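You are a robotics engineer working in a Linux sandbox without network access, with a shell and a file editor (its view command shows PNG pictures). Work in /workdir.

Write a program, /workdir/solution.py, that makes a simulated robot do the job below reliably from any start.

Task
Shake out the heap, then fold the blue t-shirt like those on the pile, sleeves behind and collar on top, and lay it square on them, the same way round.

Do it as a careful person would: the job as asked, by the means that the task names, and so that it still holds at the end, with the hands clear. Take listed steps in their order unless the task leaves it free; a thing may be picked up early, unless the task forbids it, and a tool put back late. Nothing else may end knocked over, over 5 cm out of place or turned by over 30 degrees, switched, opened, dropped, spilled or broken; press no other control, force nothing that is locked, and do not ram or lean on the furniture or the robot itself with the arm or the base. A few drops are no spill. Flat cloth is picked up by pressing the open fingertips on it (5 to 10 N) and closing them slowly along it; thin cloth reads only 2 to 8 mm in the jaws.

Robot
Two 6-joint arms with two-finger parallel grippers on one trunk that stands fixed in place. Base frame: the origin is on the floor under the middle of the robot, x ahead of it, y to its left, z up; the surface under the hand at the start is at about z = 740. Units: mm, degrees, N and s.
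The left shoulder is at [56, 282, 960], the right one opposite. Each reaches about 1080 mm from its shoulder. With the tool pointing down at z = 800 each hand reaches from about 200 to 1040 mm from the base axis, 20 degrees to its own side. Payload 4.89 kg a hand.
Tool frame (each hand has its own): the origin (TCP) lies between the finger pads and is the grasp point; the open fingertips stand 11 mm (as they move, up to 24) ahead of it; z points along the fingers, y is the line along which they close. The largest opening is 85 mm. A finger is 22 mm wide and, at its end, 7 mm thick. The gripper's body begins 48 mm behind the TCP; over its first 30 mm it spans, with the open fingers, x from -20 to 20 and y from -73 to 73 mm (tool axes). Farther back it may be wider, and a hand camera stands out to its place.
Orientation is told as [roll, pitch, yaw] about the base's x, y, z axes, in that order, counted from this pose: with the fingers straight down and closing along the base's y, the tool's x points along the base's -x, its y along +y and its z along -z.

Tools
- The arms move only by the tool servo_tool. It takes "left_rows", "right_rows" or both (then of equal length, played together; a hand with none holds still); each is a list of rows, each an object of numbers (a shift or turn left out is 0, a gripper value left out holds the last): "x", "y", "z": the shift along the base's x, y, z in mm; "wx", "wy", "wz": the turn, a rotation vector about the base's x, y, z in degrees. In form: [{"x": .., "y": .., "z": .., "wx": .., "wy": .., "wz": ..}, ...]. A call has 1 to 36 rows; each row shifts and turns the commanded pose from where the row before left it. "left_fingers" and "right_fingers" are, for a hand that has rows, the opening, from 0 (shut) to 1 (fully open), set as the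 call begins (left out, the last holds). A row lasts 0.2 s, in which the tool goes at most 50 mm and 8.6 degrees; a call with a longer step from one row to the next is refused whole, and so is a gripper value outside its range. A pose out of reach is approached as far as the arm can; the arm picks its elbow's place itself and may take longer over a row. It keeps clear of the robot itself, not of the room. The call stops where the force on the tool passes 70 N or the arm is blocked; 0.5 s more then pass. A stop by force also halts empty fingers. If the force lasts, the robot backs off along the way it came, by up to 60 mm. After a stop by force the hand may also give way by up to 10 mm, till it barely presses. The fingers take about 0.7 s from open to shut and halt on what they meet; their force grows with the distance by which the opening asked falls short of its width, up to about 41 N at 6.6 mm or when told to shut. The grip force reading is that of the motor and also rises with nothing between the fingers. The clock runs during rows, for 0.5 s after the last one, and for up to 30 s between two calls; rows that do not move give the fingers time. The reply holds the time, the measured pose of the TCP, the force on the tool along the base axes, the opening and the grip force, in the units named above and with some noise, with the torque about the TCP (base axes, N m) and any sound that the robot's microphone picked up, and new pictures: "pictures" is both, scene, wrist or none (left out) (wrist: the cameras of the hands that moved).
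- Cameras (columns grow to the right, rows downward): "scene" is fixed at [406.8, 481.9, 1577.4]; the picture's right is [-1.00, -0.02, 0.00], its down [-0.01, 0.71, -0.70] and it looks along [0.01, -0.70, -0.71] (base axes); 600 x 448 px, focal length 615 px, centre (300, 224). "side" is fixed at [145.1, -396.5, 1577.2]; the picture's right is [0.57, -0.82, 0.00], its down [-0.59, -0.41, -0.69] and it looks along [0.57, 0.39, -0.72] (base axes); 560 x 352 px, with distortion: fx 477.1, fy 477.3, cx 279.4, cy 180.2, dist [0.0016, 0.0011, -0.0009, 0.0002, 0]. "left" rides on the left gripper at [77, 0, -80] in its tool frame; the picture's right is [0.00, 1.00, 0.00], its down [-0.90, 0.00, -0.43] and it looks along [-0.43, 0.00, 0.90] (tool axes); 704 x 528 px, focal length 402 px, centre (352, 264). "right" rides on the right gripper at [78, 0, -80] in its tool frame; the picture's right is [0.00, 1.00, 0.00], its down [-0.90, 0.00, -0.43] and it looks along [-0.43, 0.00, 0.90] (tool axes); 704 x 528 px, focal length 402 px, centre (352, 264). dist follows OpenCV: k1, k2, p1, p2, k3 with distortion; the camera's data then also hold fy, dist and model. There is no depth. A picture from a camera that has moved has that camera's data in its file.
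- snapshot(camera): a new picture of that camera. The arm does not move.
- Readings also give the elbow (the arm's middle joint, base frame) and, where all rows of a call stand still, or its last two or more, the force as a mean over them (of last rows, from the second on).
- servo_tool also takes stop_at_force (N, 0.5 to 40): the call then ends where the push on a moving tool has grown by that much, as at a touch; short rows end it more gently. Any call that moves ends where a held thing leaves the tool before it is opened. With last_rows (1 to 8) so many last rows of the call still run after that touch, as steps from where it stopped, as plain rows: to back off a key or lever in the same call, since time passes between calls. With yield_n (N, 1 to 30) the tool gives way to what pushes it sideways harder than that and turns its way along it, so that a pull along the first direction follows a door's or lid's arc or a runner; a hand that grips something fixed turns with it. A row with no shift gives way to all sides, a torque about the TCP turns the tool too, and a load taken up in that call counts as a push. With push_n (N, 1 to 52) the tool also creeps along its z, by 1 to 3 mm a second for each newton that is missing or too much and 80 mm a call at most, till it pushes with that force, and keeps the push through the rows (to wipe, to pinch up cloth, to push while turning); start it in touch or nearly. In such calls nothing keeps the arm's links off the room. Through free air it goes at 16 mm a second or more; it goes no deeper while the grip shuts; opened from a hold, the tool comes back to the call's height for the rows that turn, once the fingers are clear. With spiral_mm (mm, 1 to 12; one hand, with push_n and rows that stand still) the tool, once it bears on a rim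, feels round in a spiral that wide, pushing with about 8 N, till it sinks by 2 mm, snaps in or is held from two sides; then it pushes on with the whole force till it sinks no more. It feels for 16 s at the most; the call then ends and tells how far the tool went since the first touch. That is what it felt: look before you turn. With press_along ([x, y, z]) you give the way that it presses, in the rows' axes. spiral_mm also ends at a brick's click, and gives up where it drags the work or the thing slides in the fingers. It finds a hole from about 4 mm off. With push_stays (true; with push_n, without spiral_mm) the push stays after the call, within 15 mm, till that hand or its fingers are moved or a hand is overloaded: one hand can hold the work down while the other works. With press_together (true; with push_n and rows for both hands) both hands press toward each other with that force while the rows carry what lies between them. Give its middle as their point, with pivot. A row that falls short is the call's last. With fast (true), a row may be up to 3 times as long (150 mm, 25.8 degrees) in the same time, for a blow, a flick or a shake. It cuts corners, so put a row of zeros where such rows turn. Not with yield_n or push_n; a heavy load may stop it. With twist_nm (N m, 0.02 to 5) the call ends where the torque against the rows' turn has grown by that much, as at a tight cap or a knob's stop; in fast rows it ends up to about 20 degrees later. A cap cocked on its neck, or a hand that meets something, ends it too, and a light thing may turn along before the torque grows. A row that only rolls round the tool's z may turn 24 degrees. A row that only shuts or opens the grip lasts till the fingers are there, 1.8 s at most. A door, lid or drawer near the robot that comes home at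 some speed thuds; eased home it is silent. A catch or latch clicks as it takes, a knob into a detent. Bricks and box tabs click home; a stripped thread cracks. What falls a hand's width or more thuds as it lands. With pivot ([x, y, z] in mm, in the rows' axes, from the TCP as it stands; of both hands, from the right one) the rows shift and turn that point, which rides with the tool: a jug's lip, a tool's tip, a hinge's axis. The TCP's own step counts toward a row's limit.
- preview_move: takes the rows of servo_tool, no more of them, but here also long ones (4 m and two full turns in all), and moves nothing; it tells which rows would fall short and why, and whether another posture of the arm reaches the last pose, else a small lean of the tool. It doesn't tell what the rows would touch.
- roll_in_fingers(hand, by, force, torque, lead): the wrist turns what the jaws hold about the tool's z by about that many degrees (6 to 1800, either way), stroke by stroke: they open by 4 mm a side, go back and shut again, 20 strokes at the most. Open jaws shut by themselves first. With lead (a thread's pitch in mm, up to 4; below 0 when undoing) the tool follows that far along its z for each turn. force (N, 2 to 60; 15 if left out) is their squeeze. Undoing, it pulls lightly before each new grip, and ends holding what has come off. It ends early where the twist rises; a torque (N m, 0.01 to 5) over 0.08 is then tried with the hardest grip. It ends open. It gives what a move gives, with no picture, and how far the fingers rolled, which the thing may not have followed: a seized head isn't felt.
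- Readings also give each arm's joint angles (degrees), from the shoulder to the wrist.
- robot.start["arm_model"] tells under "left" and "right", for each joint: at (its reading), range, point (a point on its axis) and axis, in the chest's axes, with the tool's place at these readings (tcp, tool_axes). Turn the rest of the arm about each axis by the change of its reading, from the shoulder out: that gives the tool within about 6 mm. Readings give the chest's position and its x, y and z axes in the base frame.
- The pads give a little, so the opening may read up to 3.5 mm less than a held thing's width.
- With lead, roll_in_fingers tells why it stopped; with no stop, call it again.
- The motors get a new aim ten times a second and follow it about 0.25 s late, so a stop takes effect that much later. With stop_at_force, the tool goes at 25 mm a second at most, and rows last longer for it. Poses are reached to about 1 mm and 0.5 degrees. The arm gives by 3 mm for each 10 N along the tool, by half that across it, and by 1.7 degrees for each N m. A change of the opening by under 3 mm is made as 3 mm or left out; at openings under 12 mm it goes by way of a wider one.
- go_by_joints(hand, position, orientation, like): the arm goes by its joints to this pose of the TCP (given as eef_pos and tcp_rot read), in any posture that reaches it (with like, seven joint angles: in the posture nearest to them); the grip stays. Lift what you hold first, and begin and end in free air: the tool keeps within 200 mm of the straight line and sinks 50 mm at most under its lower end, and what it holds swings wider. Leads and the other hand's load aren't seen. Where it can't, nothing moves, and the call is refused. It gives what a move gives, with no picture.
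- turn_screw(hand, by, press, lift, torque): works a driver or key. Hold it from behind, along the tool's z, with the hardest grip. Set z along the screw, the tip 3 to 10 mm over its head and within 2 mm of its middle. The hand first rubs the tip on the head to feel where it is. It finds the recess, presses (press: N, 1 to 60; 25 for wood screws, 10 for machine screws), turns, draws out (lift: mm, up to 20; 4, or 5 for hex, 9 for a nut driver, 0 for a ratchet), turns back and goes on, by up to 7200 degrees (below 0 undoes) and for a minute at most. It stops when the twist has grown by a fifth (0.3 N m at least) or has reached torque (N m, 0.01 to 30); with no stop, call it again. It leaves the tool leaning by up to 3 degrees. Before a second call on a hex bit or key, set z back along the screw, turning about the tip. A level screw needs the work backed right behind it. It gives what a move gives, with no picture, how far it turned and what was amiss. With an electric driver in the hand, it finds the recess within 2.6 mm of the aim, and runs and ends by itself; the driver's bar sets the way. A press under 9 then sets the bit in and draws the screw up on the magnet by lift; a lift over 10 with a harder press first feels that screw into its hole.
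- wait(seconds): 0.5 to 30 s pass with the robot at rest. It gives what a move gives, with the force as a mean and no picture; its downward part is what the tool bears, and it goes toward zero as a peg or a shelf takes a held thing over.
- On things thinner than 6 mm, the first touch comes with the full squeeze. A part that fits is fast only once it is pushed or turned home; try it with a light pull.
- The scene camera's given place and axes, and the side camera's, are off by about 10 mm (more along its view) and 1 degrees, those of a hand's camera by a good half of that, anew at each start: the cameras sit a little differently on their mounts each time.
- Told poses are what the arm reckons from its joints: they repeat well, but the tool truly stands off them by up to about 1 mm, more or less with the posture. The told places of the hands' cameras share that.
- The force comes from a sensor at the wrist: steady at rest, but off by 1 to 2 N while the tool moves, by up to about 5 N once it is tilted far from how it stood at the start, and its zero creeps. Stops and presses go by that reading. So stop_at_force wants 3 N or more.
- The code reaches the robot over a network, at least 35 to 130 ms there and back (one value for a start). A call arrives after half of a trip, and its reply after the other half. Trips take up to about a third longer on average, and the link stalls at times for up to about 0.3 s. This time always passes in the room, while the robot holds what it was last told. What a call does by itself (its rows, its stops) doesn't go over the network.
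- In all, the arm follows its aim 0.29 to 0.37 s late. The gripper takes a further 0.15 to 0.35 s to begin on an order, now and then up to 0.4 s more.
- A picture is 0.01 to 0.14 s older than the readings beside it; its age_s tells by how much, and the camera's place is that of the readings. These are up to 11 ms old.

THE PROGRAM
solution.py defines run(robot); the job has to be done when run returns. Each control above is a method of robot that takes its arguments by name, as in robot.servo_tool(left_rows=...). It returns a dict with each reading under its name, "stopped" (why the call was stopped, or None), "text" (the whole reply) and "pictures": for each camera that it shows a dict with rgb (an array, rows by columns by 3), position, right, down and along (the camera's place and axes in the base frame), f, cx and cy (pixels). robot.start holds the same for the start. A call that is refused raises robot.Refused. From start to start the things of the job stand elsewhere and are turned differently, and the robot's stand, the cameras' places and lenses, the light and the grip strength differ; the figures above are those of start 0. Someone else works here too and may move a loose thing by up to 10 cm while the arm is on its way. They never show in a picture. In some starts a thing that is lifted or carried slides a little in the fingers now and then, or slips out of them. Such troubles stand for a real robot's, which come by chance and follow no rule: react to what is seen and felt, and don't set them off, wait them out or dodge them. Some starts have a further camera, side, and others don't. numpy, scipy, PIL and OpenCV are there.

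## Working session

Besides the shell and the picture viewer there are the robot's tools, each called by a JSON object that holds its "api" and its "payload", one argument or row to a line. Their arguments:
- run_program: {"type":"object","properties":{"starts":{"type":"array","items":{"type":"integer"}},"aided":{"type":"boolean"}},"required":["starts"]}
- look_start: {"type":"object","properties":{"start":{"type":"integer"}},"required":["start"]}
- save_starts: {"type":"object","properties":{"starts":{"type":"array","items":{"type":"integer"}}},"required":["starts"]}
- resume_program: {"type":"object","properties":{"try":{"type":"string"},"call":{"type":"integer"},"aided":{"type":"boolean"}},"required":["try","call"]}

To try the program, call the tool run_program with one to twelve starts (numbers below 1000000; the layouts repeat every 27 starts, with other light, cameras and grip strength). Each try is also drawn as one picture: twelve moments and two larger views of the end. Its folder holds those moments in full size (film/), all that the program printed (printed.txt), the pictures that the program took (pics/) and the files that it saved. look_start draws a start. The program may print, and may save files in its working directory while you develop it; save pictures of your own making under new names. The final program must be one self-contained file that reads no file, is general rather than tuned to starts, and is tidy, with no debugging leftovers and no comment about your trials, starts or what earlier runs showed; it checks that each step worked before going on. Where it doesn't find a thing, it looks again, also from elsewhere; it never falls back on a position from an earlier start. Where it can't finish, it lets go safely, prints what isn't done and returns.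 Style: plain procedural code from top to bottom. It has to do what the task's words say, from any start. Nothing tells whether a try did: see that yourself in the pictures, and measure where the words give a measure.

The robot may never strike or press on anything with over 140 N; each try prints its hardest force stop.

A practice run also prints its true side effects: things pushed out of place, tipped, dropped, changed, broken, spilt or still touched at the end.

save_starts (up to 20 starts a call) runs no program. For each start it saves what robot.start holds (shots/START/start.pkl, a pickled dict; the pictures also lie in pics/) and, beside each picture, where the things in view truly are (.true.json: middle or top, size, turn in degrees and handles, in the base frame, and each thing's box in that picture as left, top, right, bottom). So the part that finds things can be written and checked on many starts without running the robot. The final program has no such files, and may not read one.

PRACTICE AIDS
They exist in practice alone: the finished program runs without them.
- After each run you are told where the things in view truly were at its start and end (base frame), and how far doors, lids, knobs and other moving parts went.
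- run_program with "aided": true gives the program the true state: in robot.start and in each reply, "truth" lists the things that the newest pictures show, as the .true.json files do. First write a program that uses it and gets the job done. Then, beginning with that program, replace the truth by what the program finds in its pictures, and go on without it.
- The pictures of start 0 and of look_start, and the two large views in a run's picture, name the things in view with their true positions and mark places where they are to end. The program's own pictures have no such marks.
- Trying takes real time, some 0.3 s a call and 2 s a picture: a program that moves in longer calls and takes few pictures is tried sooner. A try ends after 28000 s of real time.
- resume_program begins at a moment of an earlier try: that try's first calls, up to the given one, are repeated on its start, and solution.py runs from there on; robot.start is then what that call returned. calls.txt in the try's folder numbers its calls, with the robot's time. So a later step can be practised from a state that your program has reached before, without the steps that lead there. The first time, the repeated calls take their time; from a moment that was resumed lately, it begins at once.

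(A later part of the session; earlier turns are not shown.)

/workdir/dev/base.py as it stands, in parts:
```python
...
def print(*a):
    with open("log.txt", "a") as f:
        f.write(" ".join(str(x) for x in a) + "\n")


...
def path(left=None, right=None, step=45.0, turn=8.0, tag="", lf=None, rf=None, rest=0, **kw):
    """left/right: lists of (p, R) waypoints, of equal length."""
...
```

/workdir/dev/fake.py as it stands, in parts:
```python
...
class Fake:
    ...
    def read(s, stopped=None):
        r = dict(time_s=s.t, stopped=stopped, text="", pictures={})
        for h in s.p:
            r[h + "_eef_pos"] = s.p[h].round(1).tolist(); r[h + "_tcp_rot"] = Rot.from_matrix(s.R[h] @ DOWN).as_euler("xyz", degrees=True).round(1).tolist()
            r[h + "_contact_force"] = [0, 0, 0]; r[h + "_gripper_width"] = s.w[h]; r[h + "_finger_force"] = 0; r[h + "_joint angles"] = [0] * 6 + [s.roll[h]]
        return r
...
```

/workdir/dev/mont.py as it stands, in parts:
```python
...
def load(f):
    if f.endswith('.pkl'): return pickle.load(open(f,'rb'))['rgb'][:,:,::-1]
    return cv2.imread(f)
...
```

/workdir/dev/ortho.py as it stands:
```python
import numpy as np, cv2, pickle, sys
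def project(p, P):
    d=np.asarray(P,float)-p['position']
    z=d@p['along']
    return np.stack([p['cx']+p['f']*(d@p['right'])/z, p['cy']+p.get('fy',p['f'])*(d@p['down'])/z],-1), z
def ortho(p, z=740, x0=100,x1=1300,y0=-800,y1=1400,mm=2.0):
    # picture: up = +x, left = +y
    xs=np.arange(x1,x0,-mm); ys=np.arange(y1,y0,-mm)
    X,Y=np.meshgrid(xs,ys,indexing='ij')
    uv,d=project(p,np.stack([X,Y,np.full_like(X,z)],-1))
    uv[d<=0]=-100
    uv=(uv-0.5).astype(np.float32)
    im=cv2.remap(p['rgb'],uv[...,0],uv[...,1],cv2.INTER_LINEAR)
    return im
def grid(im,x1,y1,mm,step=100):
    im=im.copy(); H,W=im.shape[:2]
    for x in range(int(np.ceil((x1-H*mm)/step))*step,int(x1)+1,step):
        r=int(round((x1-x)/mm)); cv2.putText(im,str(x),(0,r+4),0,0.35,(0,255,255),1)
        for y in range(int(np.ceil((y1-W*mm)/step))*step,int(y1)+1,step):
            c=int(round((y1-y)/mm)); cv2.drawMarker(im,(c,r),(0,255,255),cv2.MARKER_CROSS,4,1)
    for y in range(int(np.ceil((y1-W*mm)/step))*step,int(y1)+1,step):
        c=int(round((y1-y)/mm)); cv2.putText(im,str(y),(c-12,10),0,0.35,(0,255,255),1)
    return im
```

View /workdir/dev/m.png

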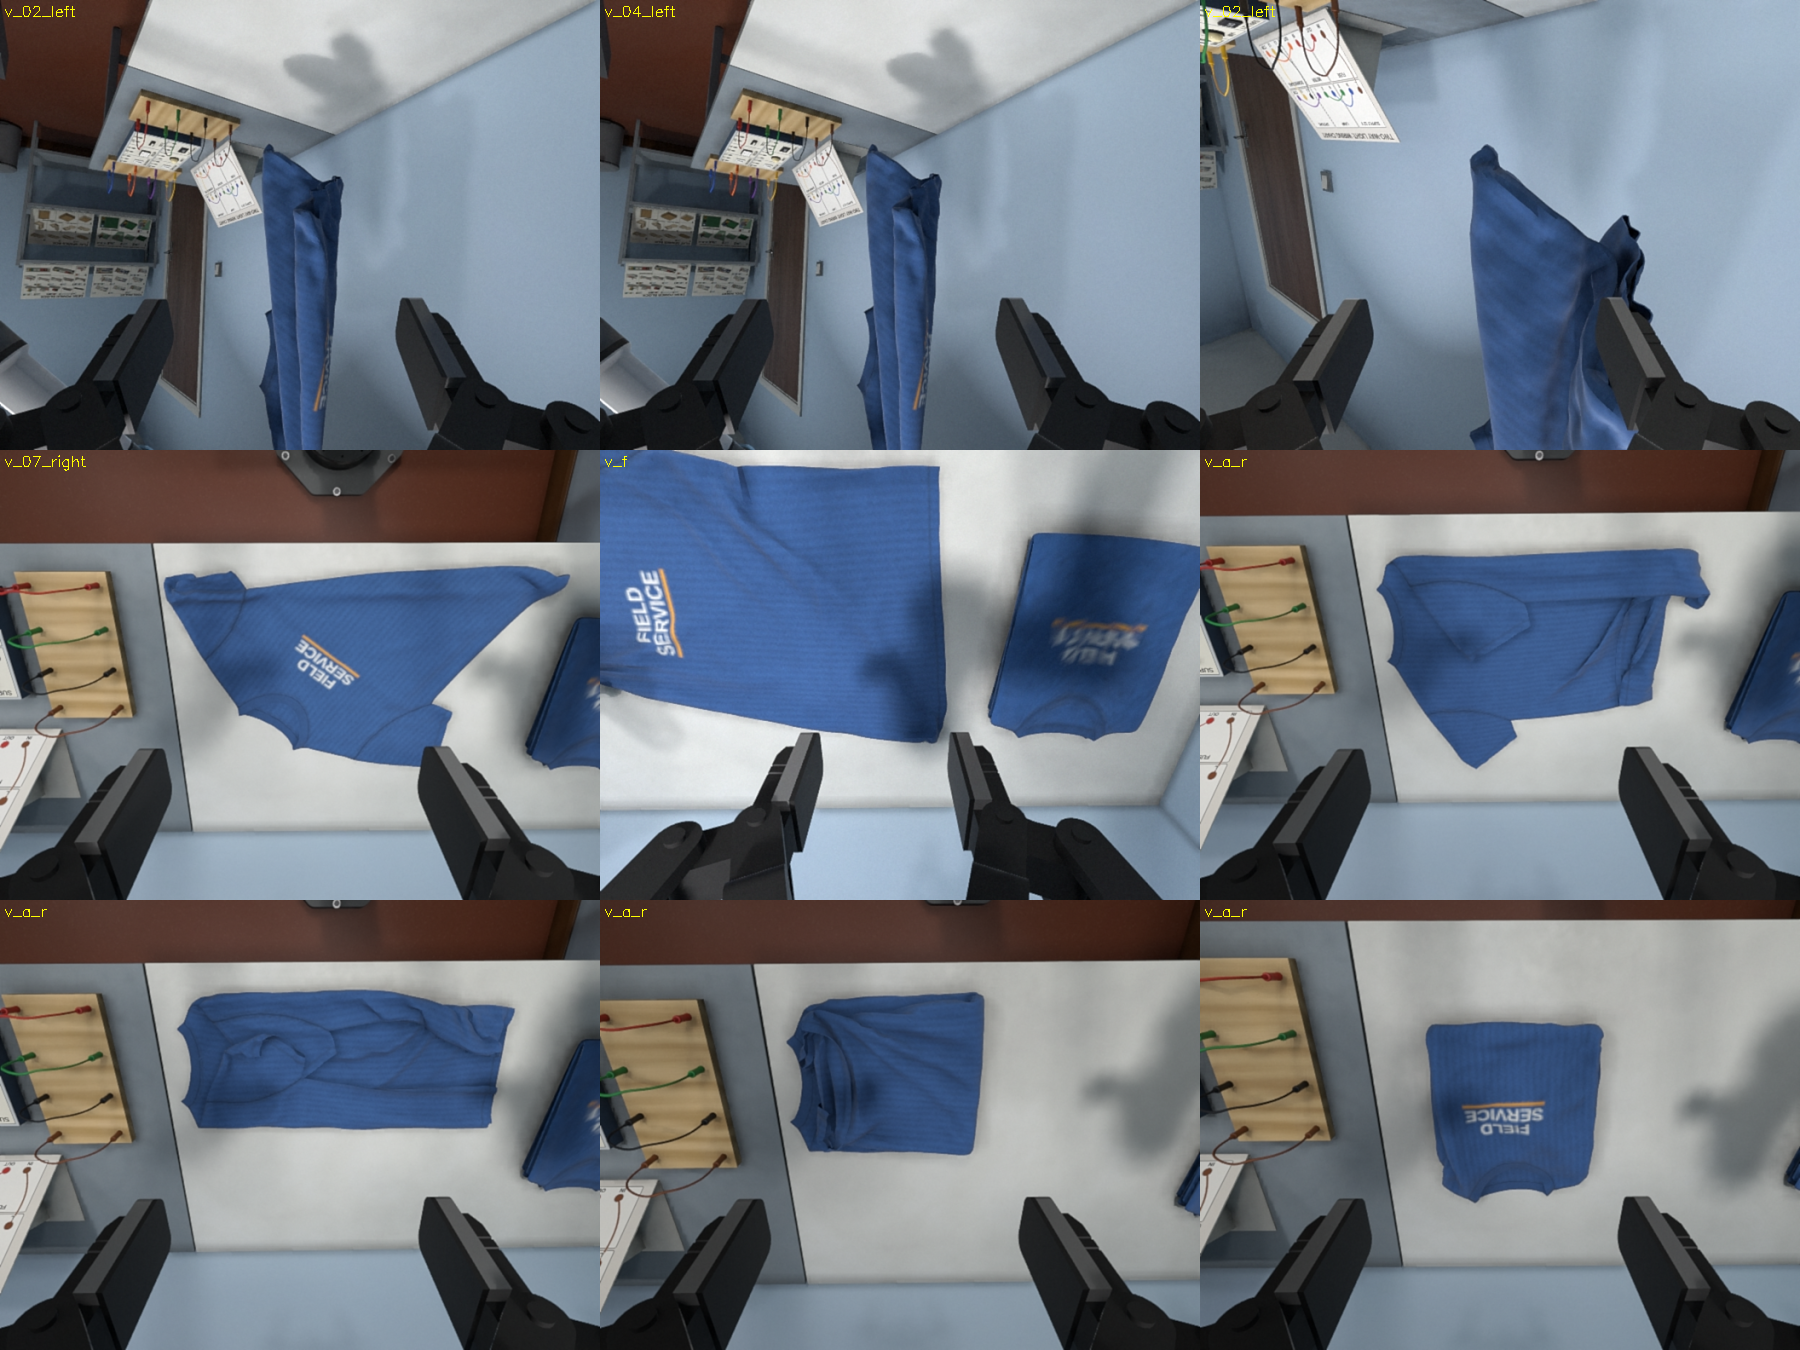

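View /workdir/start0/pics/000_scene.png

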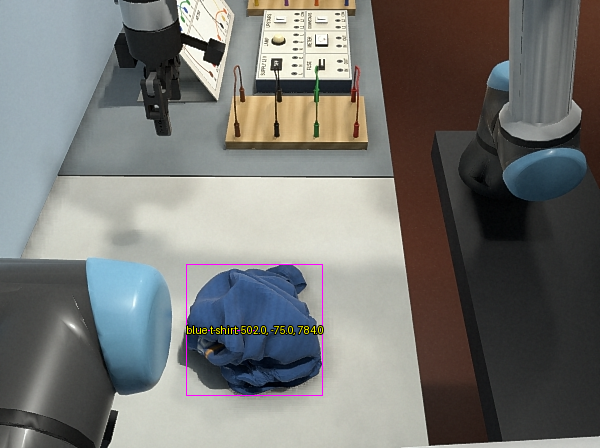

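```bash
cd /workdir; cat > dev/col.py <<'E'
import pickle,glob,sys,json,numpy as np,cv2
sys.path.insert(0,'dev')
from ortho import *
lay={0:(215,-450),1:(245,-580),2:(400,-615),3:(395,-420),4:(505,-325),5:(452,-585),6:(340,-280),7:(350,30),8:(448,-155),9:(295,-528),10:(408,-430),11:(445,-545),12:(445,-370),13:(398,-320),14:(243,-380),15:(495,-495),16:(405,-328),17:(295,-130),18:(548,-467),19:(195,-527),20:(445,-530),21:(288,-643),23:(300,-120),25:(492,-515),26:(365,-75)}
def samp(p,P):
    uv,d=project(p,P); uv=uv.round().astype(int)
    ok=(d>0)&(uv[:,0]>=0)&(uv[:,0]<704)&(uv[:,1]>=0)&(uv[:,1]<320)
    return p['rgb'][uv[ok,1],uv[ok,0]].astype(float)
rs=np.random.RandomState(0)
for r in sorted(glob.glob('runs/00[56]_start*'),key=lambda s:int(s.split('start')[1])):
    s=int(r.split('start')[1]); x0,y0=lay[s]
    T=json.load(open(glob.glob('shots/%d/pics/*scene.true.json'%s)[0]))
    T=T if isinstance(T,list) else T.get('things',T)
    for f in ('v_01_left','v_02_right'):
        p=pickle.load(open(f'{r}/{f}.pkl','rb'))
        tab=samp(p,np.c_[rs.uniform(x0+20,x0+680,3000),rs.uniform(y0+20,y0+1180,3000),np.full(3000,740)])
        b=(tab[:,2]-tab[:,0])/(tab[:,2]+tab[:,0]+1)
        w=np.median(tab[b<np.percentile(b,50)],0)
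        n=tab/w; bb=(n[:,2]-n[:,0])/(n[:,2]+n[:,0]+1e-3)
        sh=n[bb>0.25]
        ben=samp(p,np.c_[rs.uniform(x0+20,x0+680,300),rs.uniform(y0-70,y0-20,300),np.full(300,740)])/w
        print(s,f[5:],'white',w,'shirt',np.median(sh,0).round(2),np.percentile(bb[bb>0.25],[5,50,95]).round(2),'table b',np.percentile(bb[bb<0.25],[1,50,95]).round(2),'L',np.percentile(n[bb<0.25].mean(1),[2,50,98]).round(2),'bench',np.median(ben,0).round(2) if len(ben) else None, 'f',round(p['f'],1),p['cx'],p['cy'],p.get('dist'))
E
python3 dev/col.py; python3 -c "
import pickle
p=pickle.load(open('runs/005_start1/v_01_left.pkl','rb')); print({k:v for k,v in p.items() if k not in('rgb','reading')})
p=pickle.load(open('shots/3/start.pkl','rb')); print({k:(v if k not in('pictures','arm_model','text') else '...') for k,v in p.items()}); print({c:{k:v for k,v in q.items() if k!='rgb'} for c,q in p['pictures'].items()})
"
```

```text
1 left white [189. 190. 177.] shirt [0.21 0.34 0.54] [0.31 0.45 0.52] table b [-0.01  0.    0.05] L [0.45 0.97 1.1 ] bench None f 402.1 352.0 264.0 None
1 right white [174. 172. 159.] shirt [0.22 0.35 0.56] [0.32 0.42 0.46] table b [-0.01  0.01  0.03] L [0.6  0.97 1.07] bench [0.52 0.56 0.6 ] f 402.1 352.0 264.0 None
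2 left white [156. 159. 157.] shirt [0.21 0.35 0.58] [0.32 0.46 0.52] table b [-0.01  0.    0.1 ] L [0.39 0.92 1.1 ] bench None f 402.1 352.0 264.0 None
2 right white [159. 155. 148.] shirt [0.21 0.34 0.55] [0.35 0.44 0.48] table b [-0.    0.    0.03] L [0.46 0.95 1.1 ] bench [0.62 0.67 0.72] f 402.1 352.0 264.0 None
3 left white [155. 161. 163.] shirt [0.15 0.28 0.47] [0.34 0.49 0.67] table b [-0.01  0.    0.04] L [0.36 0.98 1.1 ] bench None f 402.1 352.0 264.0 None
3 right white [158. 157. 145.] shirt [0.25 0.37 0.56] [0.31 0.4  0.6 ] table b [-0.01  0.    0.02] L [0.47 0.97 1.09] bench [0.61 0.65 0.69] f 402.1 352.0 264.0 None
4 left white [190. 187. 177.] shirt [0.2  0.33 0.52] [0.34 0.45 0.48] table b [-0.01  0.    0.02] L [0.47 0.98 1.06] bench [0.61 0.65 0.69] f 402.1 352.0 264.0 None
4 right white [194. 189. 181.] shirt [0.26 0.37 0.54] [0.31 0.38 0.47] table b [-0.01  0.    0.01] L [0.46 0.99 1.07] bench [0.61 0.65 0.7 ] f 402.1 352.0 264.0 None
5 left white [229. 231. 237.] shirt [0.24 0.38 0.62] [0.3  0.45 0.47] table b [-0.01  0.    0.07] L [0.49 0.96 1.07] bench None f 402.1 352.0 264.0 None
5 right white [209. 213. 220.] shirt [0.24 0.37 0.6 ] [0.3  0.42 0.46] table b [-0.01  0.    0.03] L [0.5  0.97 1.08] bench [0.68 0.72 0.76] f 402.1 352.0 264.0 None
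6 left white [149. 145. 136.] shirt [0.17 0.3  0.49] [0.35 0.47 0.51] table b [-0.02  0.    0.05] L [0.43 0.9  1.13] bench [0.62 0.66 0.7 ] f 402.1 352.0 264.0 None
6 right white [149. 144. 133.] shirt [0.25 0.35 0.56] [0.32 0.4  0.54] table b [-0.01  0.01  0.06] L [0.46 0.97 1.07] bench [0.58 0.61 0.66] f 402.1 352.0 264.0 None
7 left white [138. 141. 137.] shirt [0.24 0.38 0.59] [0.32 0.42 0.51] table b [-0.01  0.    0.03] L [0.56 0.97 1.11] bench [0.41 0.44 0.48] f 402.1 352.0 264.0 None
7 right white [153.5 170.  169. ] shirt [0.23 0.35 0.53] [0.31 0.41 0.51] table b [-0.01  0.01  0.03] L [0.48 0.89 1.09] bench [0.42 0.46 0.5 ] f 402.1 352.0 264.0 None
8 left white [162. 156. 143.] shirt [0.23 0.36 0.58] [0.31 0.42 0.48] table b [-0.02  0.    0.03] L [0.51 0.98 1.18] bench [0.73 0.77 0.82] f 402.1 352.0 264.0 None
8 right white [186. 178. 166.] shirt [0.25 0.35 0.53] [0.3  0.39 0.43] table b [-0.01  0.    0.03] L [0.45 0.98 1.05] bench [0.65 0.69 0.72] f 402.1 352.0 264.0 None
9 left white [161. 164. 160.] shirt [0.2  0.34 0.54] [0.32 0.47 0.57] table b [-0.01  0.    0.09] L [0.36 0.98 1.1 ] bench None f 402.1 352.0 264.0 None
9 right white [132. 124. 113.] shirt [0.23 0.36 0.58] [0.32 0.43 0.48] table b [-0.01  0.    0.01] L [0.56 1.   1.13] bench [0.64 0.69 0.73] f 402.1 352.0 264.0 None
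10 left white [182. 183. 182.] shirt [0.21 0.35 0.55] [0.32 0.45 0.57] table b [-0.01  0.    0.05] L [0.39 0.97 1.07] bench None f 402.1 352.0 264.0 None
10 right white [159. 160. 157.] shirt [0.25 0.38 0.61] [0.32 0.41 0.5 ] table b [-0.01  0.    0.03] L [0.46 1.   1.08] bench [0.54 0.58 0.63] f 402.1 352.0 264.0 None
11 left white [155. 157. 149.] shirt [0.19 0.33 0.54] [0.32 0.48 0.54] table b [-0.01  0.    0.07] L [0.39 0.98 1.06] bench None f 402.1 352.0 264.0 None
11 right white [147. 158. 157.] shirt [0.22 0.35 0.56] [0.35 0.44 0.53] table b [-0.01  0.    0.03] L [0.53 0.98 1.05] bench [0.63 0.68 0.73] f 402.1 352.0 264.0 None
12 left white [208.5 227.  222. ] shirt [0.21 0.34 0.55] [0.32 0.45 0.49] table b [-0.01  0.    0.06] L [0.41 0.96 1.07] bench [0.64 0.68 0.73] f 402.1 352.0 264.0 None
12 right white [168. 173. 168.] shirt [0.24 0.36 0.57] [0.32 0.41 0.51] table b [-0.01  0.    0.03] L [0.45 0.99 1.07] bench [0.6  0.65 0.68] f 402.1 352.0 264.0 None
13 left white [164. 165. 160.] shirt [0.2  0.33 0.53] [0.31 0.46 0.61] table b [-0.02 -0.    0.06] L [0.34 0.96 1.11] bench [0.7  0.73 0.77] f 402.1 352.0 264.0 None
13 right white [157. 157. 150.] shirt [0.23 0.34 0.55] [0.33 0.41 0.58] table b [-0.01  0.01  0.06] L [0.29 0.92 1.04] bench [0.62 0.65 0.69] f 402.1 352.0 264.0 None
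14 left white [161. 167. 160.] shirt [0.12 0.23 0.39] [0.32 0.52 0.68] table b [-0.01  0.    0.05] L [0.35 0.98 1.08] bench [0.55 0.59 0.63] f 402.1 352.0 264.0 None
14 right white [160. 159. 149.] shirt [0.24 0.35 0.52] [0.3  0.41 0.7 ] table b [-0.01  0.    0.02] L [0.42 1.   1.08] bench [0.59 0.63 0.67] f 402.1 352.0 264.0 None
15 left white [163. 164. 163.] shirt [0.2  0.34 0.55] [0.32 0.47 0.51] table b [-0.01  0.    0.03] L [0.44 0.98 1.07] bench None f 402.1 352.0 264.0 None
15 right white [152. 152. 147.] shirt [0.24 0.38 0.59] [0.34 0.42 0.5 ] table b [-0.01  0.    0.02] L [0.52 0.99 1.06] bench [0.55 0.6  0.65] f 402.1 352.0 264.0 None
16 left white [200. 195. 185.] shirt [0.2  0.32 0.51] [0.34 0.46 0.49] table b [-0.01  0.    0.07] L [0.41 0.98 1.09] bench [0.62 0.66 0.71] f 402.1 352.0 264.0 None
16 right white [171. 169. 159.] shirt [0.27 0.4  0.61] [0.3  0.39 0.55] table b [-0.01  0.    0.06] L [0.39 0.98 1.09] bench [0.63 0.67 0.72] f 402.1 352.0 264.0 None
17 left white [159. 164. 158.] shirt [0.21 0.34 0.54] [0.34 0.45 0.53] table b [-0.01  0.    0.06] L [0.43 0.94 1.14] bench [0.55 0.59 0.63] f 402.1 352.0 264.0 None
17 right white [159.5 164.  157. ] shirt [0.14 0.23 0.37] [0.34 0.45 0.53] table b [-0.01  0.    0.05] L [0.43 0.97 1.11] bench [0.53 0.57 0.61] f 402.1 352.0 264.0 None
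18 left white [185. 185. 180.] shirt [0.2  0.33 0.54] [0.33 0.47 0.5 ] table b [-0.01  0.01  0.09] L [0.37 0.95 1.09] bench None f 402.1 352.0 264.0 None
18 right white [166. 168. 162.] shirt [0.21 0.33 0.52] [0.33 0.42 0.48] table b [-0.01  0.01  0.02] L [0.46 0.89 1.05] bench [0.66 0.7  0.74] f 402.1 352.0 264.0 None
19 left white [167. 174. 181.] shirt [0.2  0.33 0.55] [0.33 0.48 0.56] table b [-0.01  0.01  0.07] L [0.38 0.97 1.1 ] bench None f 402.1 352.0 264.0 None
19 right white [150. 150. 153.] shirt [0.22 0.35 0.58] [0.32 0.43 0.53] table b [-0.01  0.    0.02] L [0.56 0.95 1.12] bench [0.65 0.69 0.74] f 402.1 352.0 264.0 None
20 left white [181. 178. 170.] shirt [0.2  0.33 0.54] [0.31 0.46 0.51] table b [-0.01  0.    0.05] L [0.4  0.97 1.09] bench None f 402.1 352.0 264.0 None
20 right white [143. 139. 132.] shirt [0.24 0.37 0.6 ] [0.32 0.43 0.49] table b [-0.01  0.    0.02] L [0.53 0.98 1.07] bench [0.6  0.65 0.69] f 402.1 352.0 264.0 None
21 left white [155. 156. 158.] shirt [0.19 0.33 0.55] [0.36 0.48 0.55] table b [-0.02  0.    0.04] L [0.43 0.96 1.1 ] bench None f 402.1 352.0 264.0 None
21 right white [161. 167. 169.] shirt [0.21 0.35 0.56] [0.32 0.45 0.51] table b [-0.01  0.01  0.03] L [0.59 0.97 1.09] bench [0.6  0.65 0.7 ] f 402.1 352.0 264.0 None
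23 left white [164. 167. 162.] shirt [0.22 0.35 0.56] [0.34 0.45 0.5 ] table b [-0.01  0.01  0.04] L [0.44 0.94 1.17] bench [0.54 0.57 0.62] f 402.1 352.0 264.0 None
23 right white [140. 136. 129.] shirt [0.15 0.24 0.38] [0.33 0.44 0.55] table b [-0.01  0.01  0.04] L [0.44 0.97 1.13] bench [0.53 0.57 0.61] f 402.1 352.0 264.0 None
25 left white [165. 165. 156.] shirt [0.22 0.36 0.58] [0.31 0.45 0.49] table b [-0.01  0.    0.03] L [0.49 0.99 1.06] bench None f 402.1 352.0 264.0 None
25 right white [130. 130. 126.] shirt [0.24 0.37 0.6 ] [0.34 0.43 0.49] table b [-0.01  0.    0.02] L [0.52 1.   1.07] bench [0.61 0.66 0.71] f 402.1 352.0 264.0 None
26 left white [153. 146. 135.] shirt [0.24 0.38 0.59] [0.33 0.41 0.47] table b [-0.01  0.01  0.05] L [0.48 0.95 1.13] bench [0.58 0.63 0.67] f 402.1 352.0 264.0 None
26 right white [168. 171. 164.] shirt [0.2  0.29 0.45] [0.29 0.41 0.54] table b [-0.02  0.01  0.04] L [0.44 0.86 1.08] bench [0.58 0.62 0.66] f 402.1 352.0 264.0 None
{'position': array([ 302.2,  331.5, 1478.5]), 'right': array([-4.0e-04,  1.0e+00, -2.6e-03]), 'down': array([0.9012, 0.0015, 0.4334]), 'along': array([ 0.4334, -0.0022, -0.9012]), 'f': 402.1, 'cx': 352.0, 'cy': 264.0, 'age_s': 0.039, 'truth': None}
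{'stopped': None, 'text': '...', 'time_s': 0.0, 'left_eef_pos': [704.2, 391.8, 1022.2], 'left_tcp_rot': [-0.1, 0.0, 0.0], 'left_contact_force': [0.0, 0.0, 0.0], 'left_torque': [0.0, 0.0, 0.0], 'left_gripper_width': 85.3, 'left_finger_force': 0.1, 'left_joint angles': [-9.5, 20.6, 0.0, 83.1, 103.8, 89.9, -9.5], 'left_elbow': [209.0, 437.9, 1358.0], 'right_eef_pos': [512.6, -226.9, 1120.8], 'right_tcp_rot': [0.0, -0.1, 0.0], 'right_contact_force': [0.0, 0.0, 0.0], 'right_torque': [0.0, 0.0, 0.0], 'right_gripper_width': 85.3, 'right_finger_force': 0.0, 'right_joint angles': [7.3, -2.4, 0.0, 95.6, 93.3, 90.0, 7.3], 'right_elbow': [41.2, -415.1, 1385.0], 'chest position': [0.1, 0.0, 960.0], 'chest axes': [[1.0, 0.0, 0.0], [0.0, 1.0, 0.0], [0.0, 0.0, 1.0]], 'pictures': '...', 'arm_model': '...'}
{'scene': {'position': array([ 922.3, -200.8, 1594.2]), 'right': array([0.2925, 0.9563, 0.    ]), 'down': array([ 0.7977, -0.244 , -0.5515]), 'along': array([-0.5273,  0.1613, -0.8342]), 'f': 615.4, 'cx': 300.0, 'cy': 224.0, 'age_s': 0.108}, 'right': {'position': array([ 435.4, -226.8, 1201.1]), 'right': array([-5.e-04,  1.e+00, -1.e-03]), 'down': array([9.021e-01, 9.000e-04, 4.314e-01]), 'along': array([ 4.314e-01, -7.000e-04, -9.021e-01]), 'f': 402.1, 'cx': 352.0, 'cy': 264.0, 'age_s': 0.029}, 'left': {'position': array([ 626.1,  392.3, 1101.5]), 'right': array([-7.0e-04,  1.0e+00, -1.9e-03]), 'down': array([0.9024, 0.0014, 0.4308]), 'along': array([ 0.4308, -0.0014, -0.9024]), 'f': 402.1, 'cx': 352.0, 'cy': 264.0, 'age_s': 0.029}, 'side': {'position': array([ 321.4,  483.3, 1595.2]), 'right': array([-0.7645, -0.6446,  0.    ]), 'down': array([-0.4943,  0.5863, -0.6417]), 'along': array([ 0.4136, -0.4906, -0.7669]), 'f': 477.1, 'cx': 279.4, 'cy': 180.2, 'fy': 477.3, 'dist': array([ 0.0016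,  0.0011, -0.0009,  0.0002,  0.    ]), 'model': 'radial', 'age_s': 0.085}}
```

```bash
cd /workdir; cat runs/031_start10/printed.txt | head -30; python3 - <<'E'
import pickle,sys,numpy as np,cv2,json,glob
sys.path.insert(0,'dev')
from ortho import *
p=pickle.load(open('runs/031_start10/v_a_r.pkl','rb')); print(p['truth'])
print(open(glob.glob('shots/10/pics/*scene.true.json')[0]).read()[:1500])
# finger extents
for r in sorted(glob.glob('runs/005_start*'))[:12]:
  for f in ('v_01_left','v_02_right'):
    p=pickle.load(open(f'{r}/{f}.pkl','rb')); im=p['rgb'].astype(float)
    d=(im.max(2)<75)&(abs(im[...,2]-im[...,0])<14); d[:290]=0
    d=cv2.morphologyEx(d.astype(np.uint8),cv2.MORPH_OPEN,np.ones((5,5)))
    n,l,st,_=cv2.connectedComponentsWithStats(d); o=np.argsort(-st[1:,4])[:2]+1
    print(r,f,sorted([(st[i,0],st[i,0]+st[i,2],st[i,1]) for i in o]))
# edge crops
ims=[]
for s,(x0,y0) in {10:(408,-430),1:(245,-580),9:(295,-528)}.items():
    L=pickle.load(open(f'runs/005_start{s}/v_01_left.pkl','rb')); R=pickle.load(open(f'runs/005_start{s}/v_02_right.pkl','rb'))
    row=[ortho(R,740,x0-40,x0+40,y0+200,y0+280,0.25),ortho(R,740,x0+200,x0+280,y0-40,y0+40,0.25),ortho(R,740,x0+660,x0+740,-210,-130,0.25),ortho(L,740,x0+100,x0+180,y0+1160,y0+1240,0.25)]
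    ims.append(np.hstack(row))
cv2.imwrite('dev/m.png',np.vstack(ims)[:,:,::-1])
E
```

```text
[{'name': 'blue t-shirt', 'centre': [701.0, -168.0, 754.0], 'corners': [[551.0, -34.0, 751.0], [550.0, -310.0, 749.0], [863.0, -313.0, 746.0], [845.0, -27.0, 747.0]], 'top_z': 788.0, 'own_corners': [[855.0, -45.0, 748.0], [842.0, -239.0, 745.0], [765.0, -157.0, 746.0], [758.0, -119.0, 749.0]], 'lies_open': 0.29, 'neck': [881.0, -176.0, 742.0]}]
{"time_s": 0.0, "things": [{"name": "blue t-shirt", "centre": [670.0, -36.0, 784.0], "corners": [[576.0, 30.0, 743.0], [615.0, -187.0, 747.0], [761.0, -132.0, 742.0], [729.0, 43.0, 802.0]], "top_z": 884.0, "own_corners": [[577.0, -50.0, 744.0], [680.0, -16.0, 742.0], [598.0, -169.0, 752.0], [598.0, 20.0, 741.0]], "lies_open": 0.12, "neck": [783.0, -61.0, 744.0], "box": [129, 268, 311, 429]}]}
runs/005_start1 v_01_left [(np.int32(0), np.int32(231), np.int32(354)), (np.int32(501), np.int32(704), np.int32(354))]
runs/005_start1 v_02_right [(np.int32(0), np.int32(185), np.int32(339)), (np.int32(500), np.int32(704), np.int32(340))]
runs/005_start10 v_01_left [(np.int32(0), np.int32(203), np.int32(352)), (np.int32(464), np.int32(704), np.int32(350))]
runs/005_start10 v_02_right [(np.int32(0), np.int32(201), np.int32(350)), (np.int32(491), np.int32(704), np.int32(349))]
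runs/005_start11 v_01_left [(np.int32(0), np.int32(204), np.int32(360)), (np.int32(524), np.int32(704), np.int32(357))]
runs/005_start11 v_02_right [(np.int32(0), np.int32(165), np.int32(322)), (np.int32(455), np.int32(704), np.int32(324))]
runs/005_start12 v_01_left [(np.int32(0), np.int32(221), np.int32(337)), (np.int32(487), np.int32(704), np.int32(335))]
runs/005_start12 v_02_right [(np.int32(0), np.int32(209), np.int32(339)), (np.int32(502), np.int32(704), np.int32(344))]
runs/005_start2 v_01_left [(np.int32(0), np.int32(189), np.int32(339)), (np.int32(492), np.int32(704), np.int32(339))]
runs/005_start2 v_02_right [(np.int32(0), np.int32(221), np.int32(349)), (np.int32(500), np.int32(704), np.int32(350))]
runs/005_start3 v_01_left [(np.int32(0), np.int32(187), np.int32(355)), (np.int32(488), np.int32(704), np.int32(352))]
runs/005_start3 v_02_right [(np.int32(0), np.int32(218), np.int32(340)), (np.int32(493), np.int32(704), np.int32(342))]
runs/005_start4 v_01_left [(np.int32(0), np.int32(200), np.int32(326)), (np.int32(495), np.int32(704), np.int32(326))]
runs/005_start4 v_02_right [(np.int32(0), np.int32(205), np.int32(347)), (np.int32(482), np.int32(704), np.int32(347))]
runs/005_start5 v_01_left [(np.int32(0), np.int32(227), np.int32(331)), (np.int32(501), np.int32(704), np.int32(334))]
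runs/005_start5 v_02_right [(np.int32(0), np.int32(199), np.int32(344)), (np.int32(470), np.int32(704), np.int32(343))]
runs/005_start6 v_01_left [(np.int32(0), np.int32(195), np.int32(331)), (np.int32(510), np.int32(704), np.int32(290))]
runs/005_start6 v_02_right [(np.int32(0), np.int32(308), np.int32(334)), (np.int32(503), np.int32(704), np.int32(340))]
runs/005_start7 v_01_left [(np.int32(0), np.int32(198), np.int32(329)), (np.int32(481), np.int32(704), np.int32(333))]
runs/005_start7 v_02_right [(np.int32(54), np.int32(208), np.int32(380)), (np.int32(533), np.int32(704), np.int32(379))]
runs/005_start8 v_01_left [(np.int32(0), np.int32(196), np.int32(346)), (np.int32(520), np.int32(704), np.int32(348))]
runs/005_start8 v_02_right [(np.int32(0), np.int32(172), np.int32(364)), (np.int32(495), np.int32(688), np.int32(364))]
runs/005_start9 v_01_left [(np.int32(0), np.int32(204), np.int32(327)), (np.int32(495), np.int32(704), np.int32(324))]
runs/005_start9 v_02_right [(np.int32(0), np.int32(203), np.int32(290)), (np.int32(504), np.int32(704), np.int32(350))]
```

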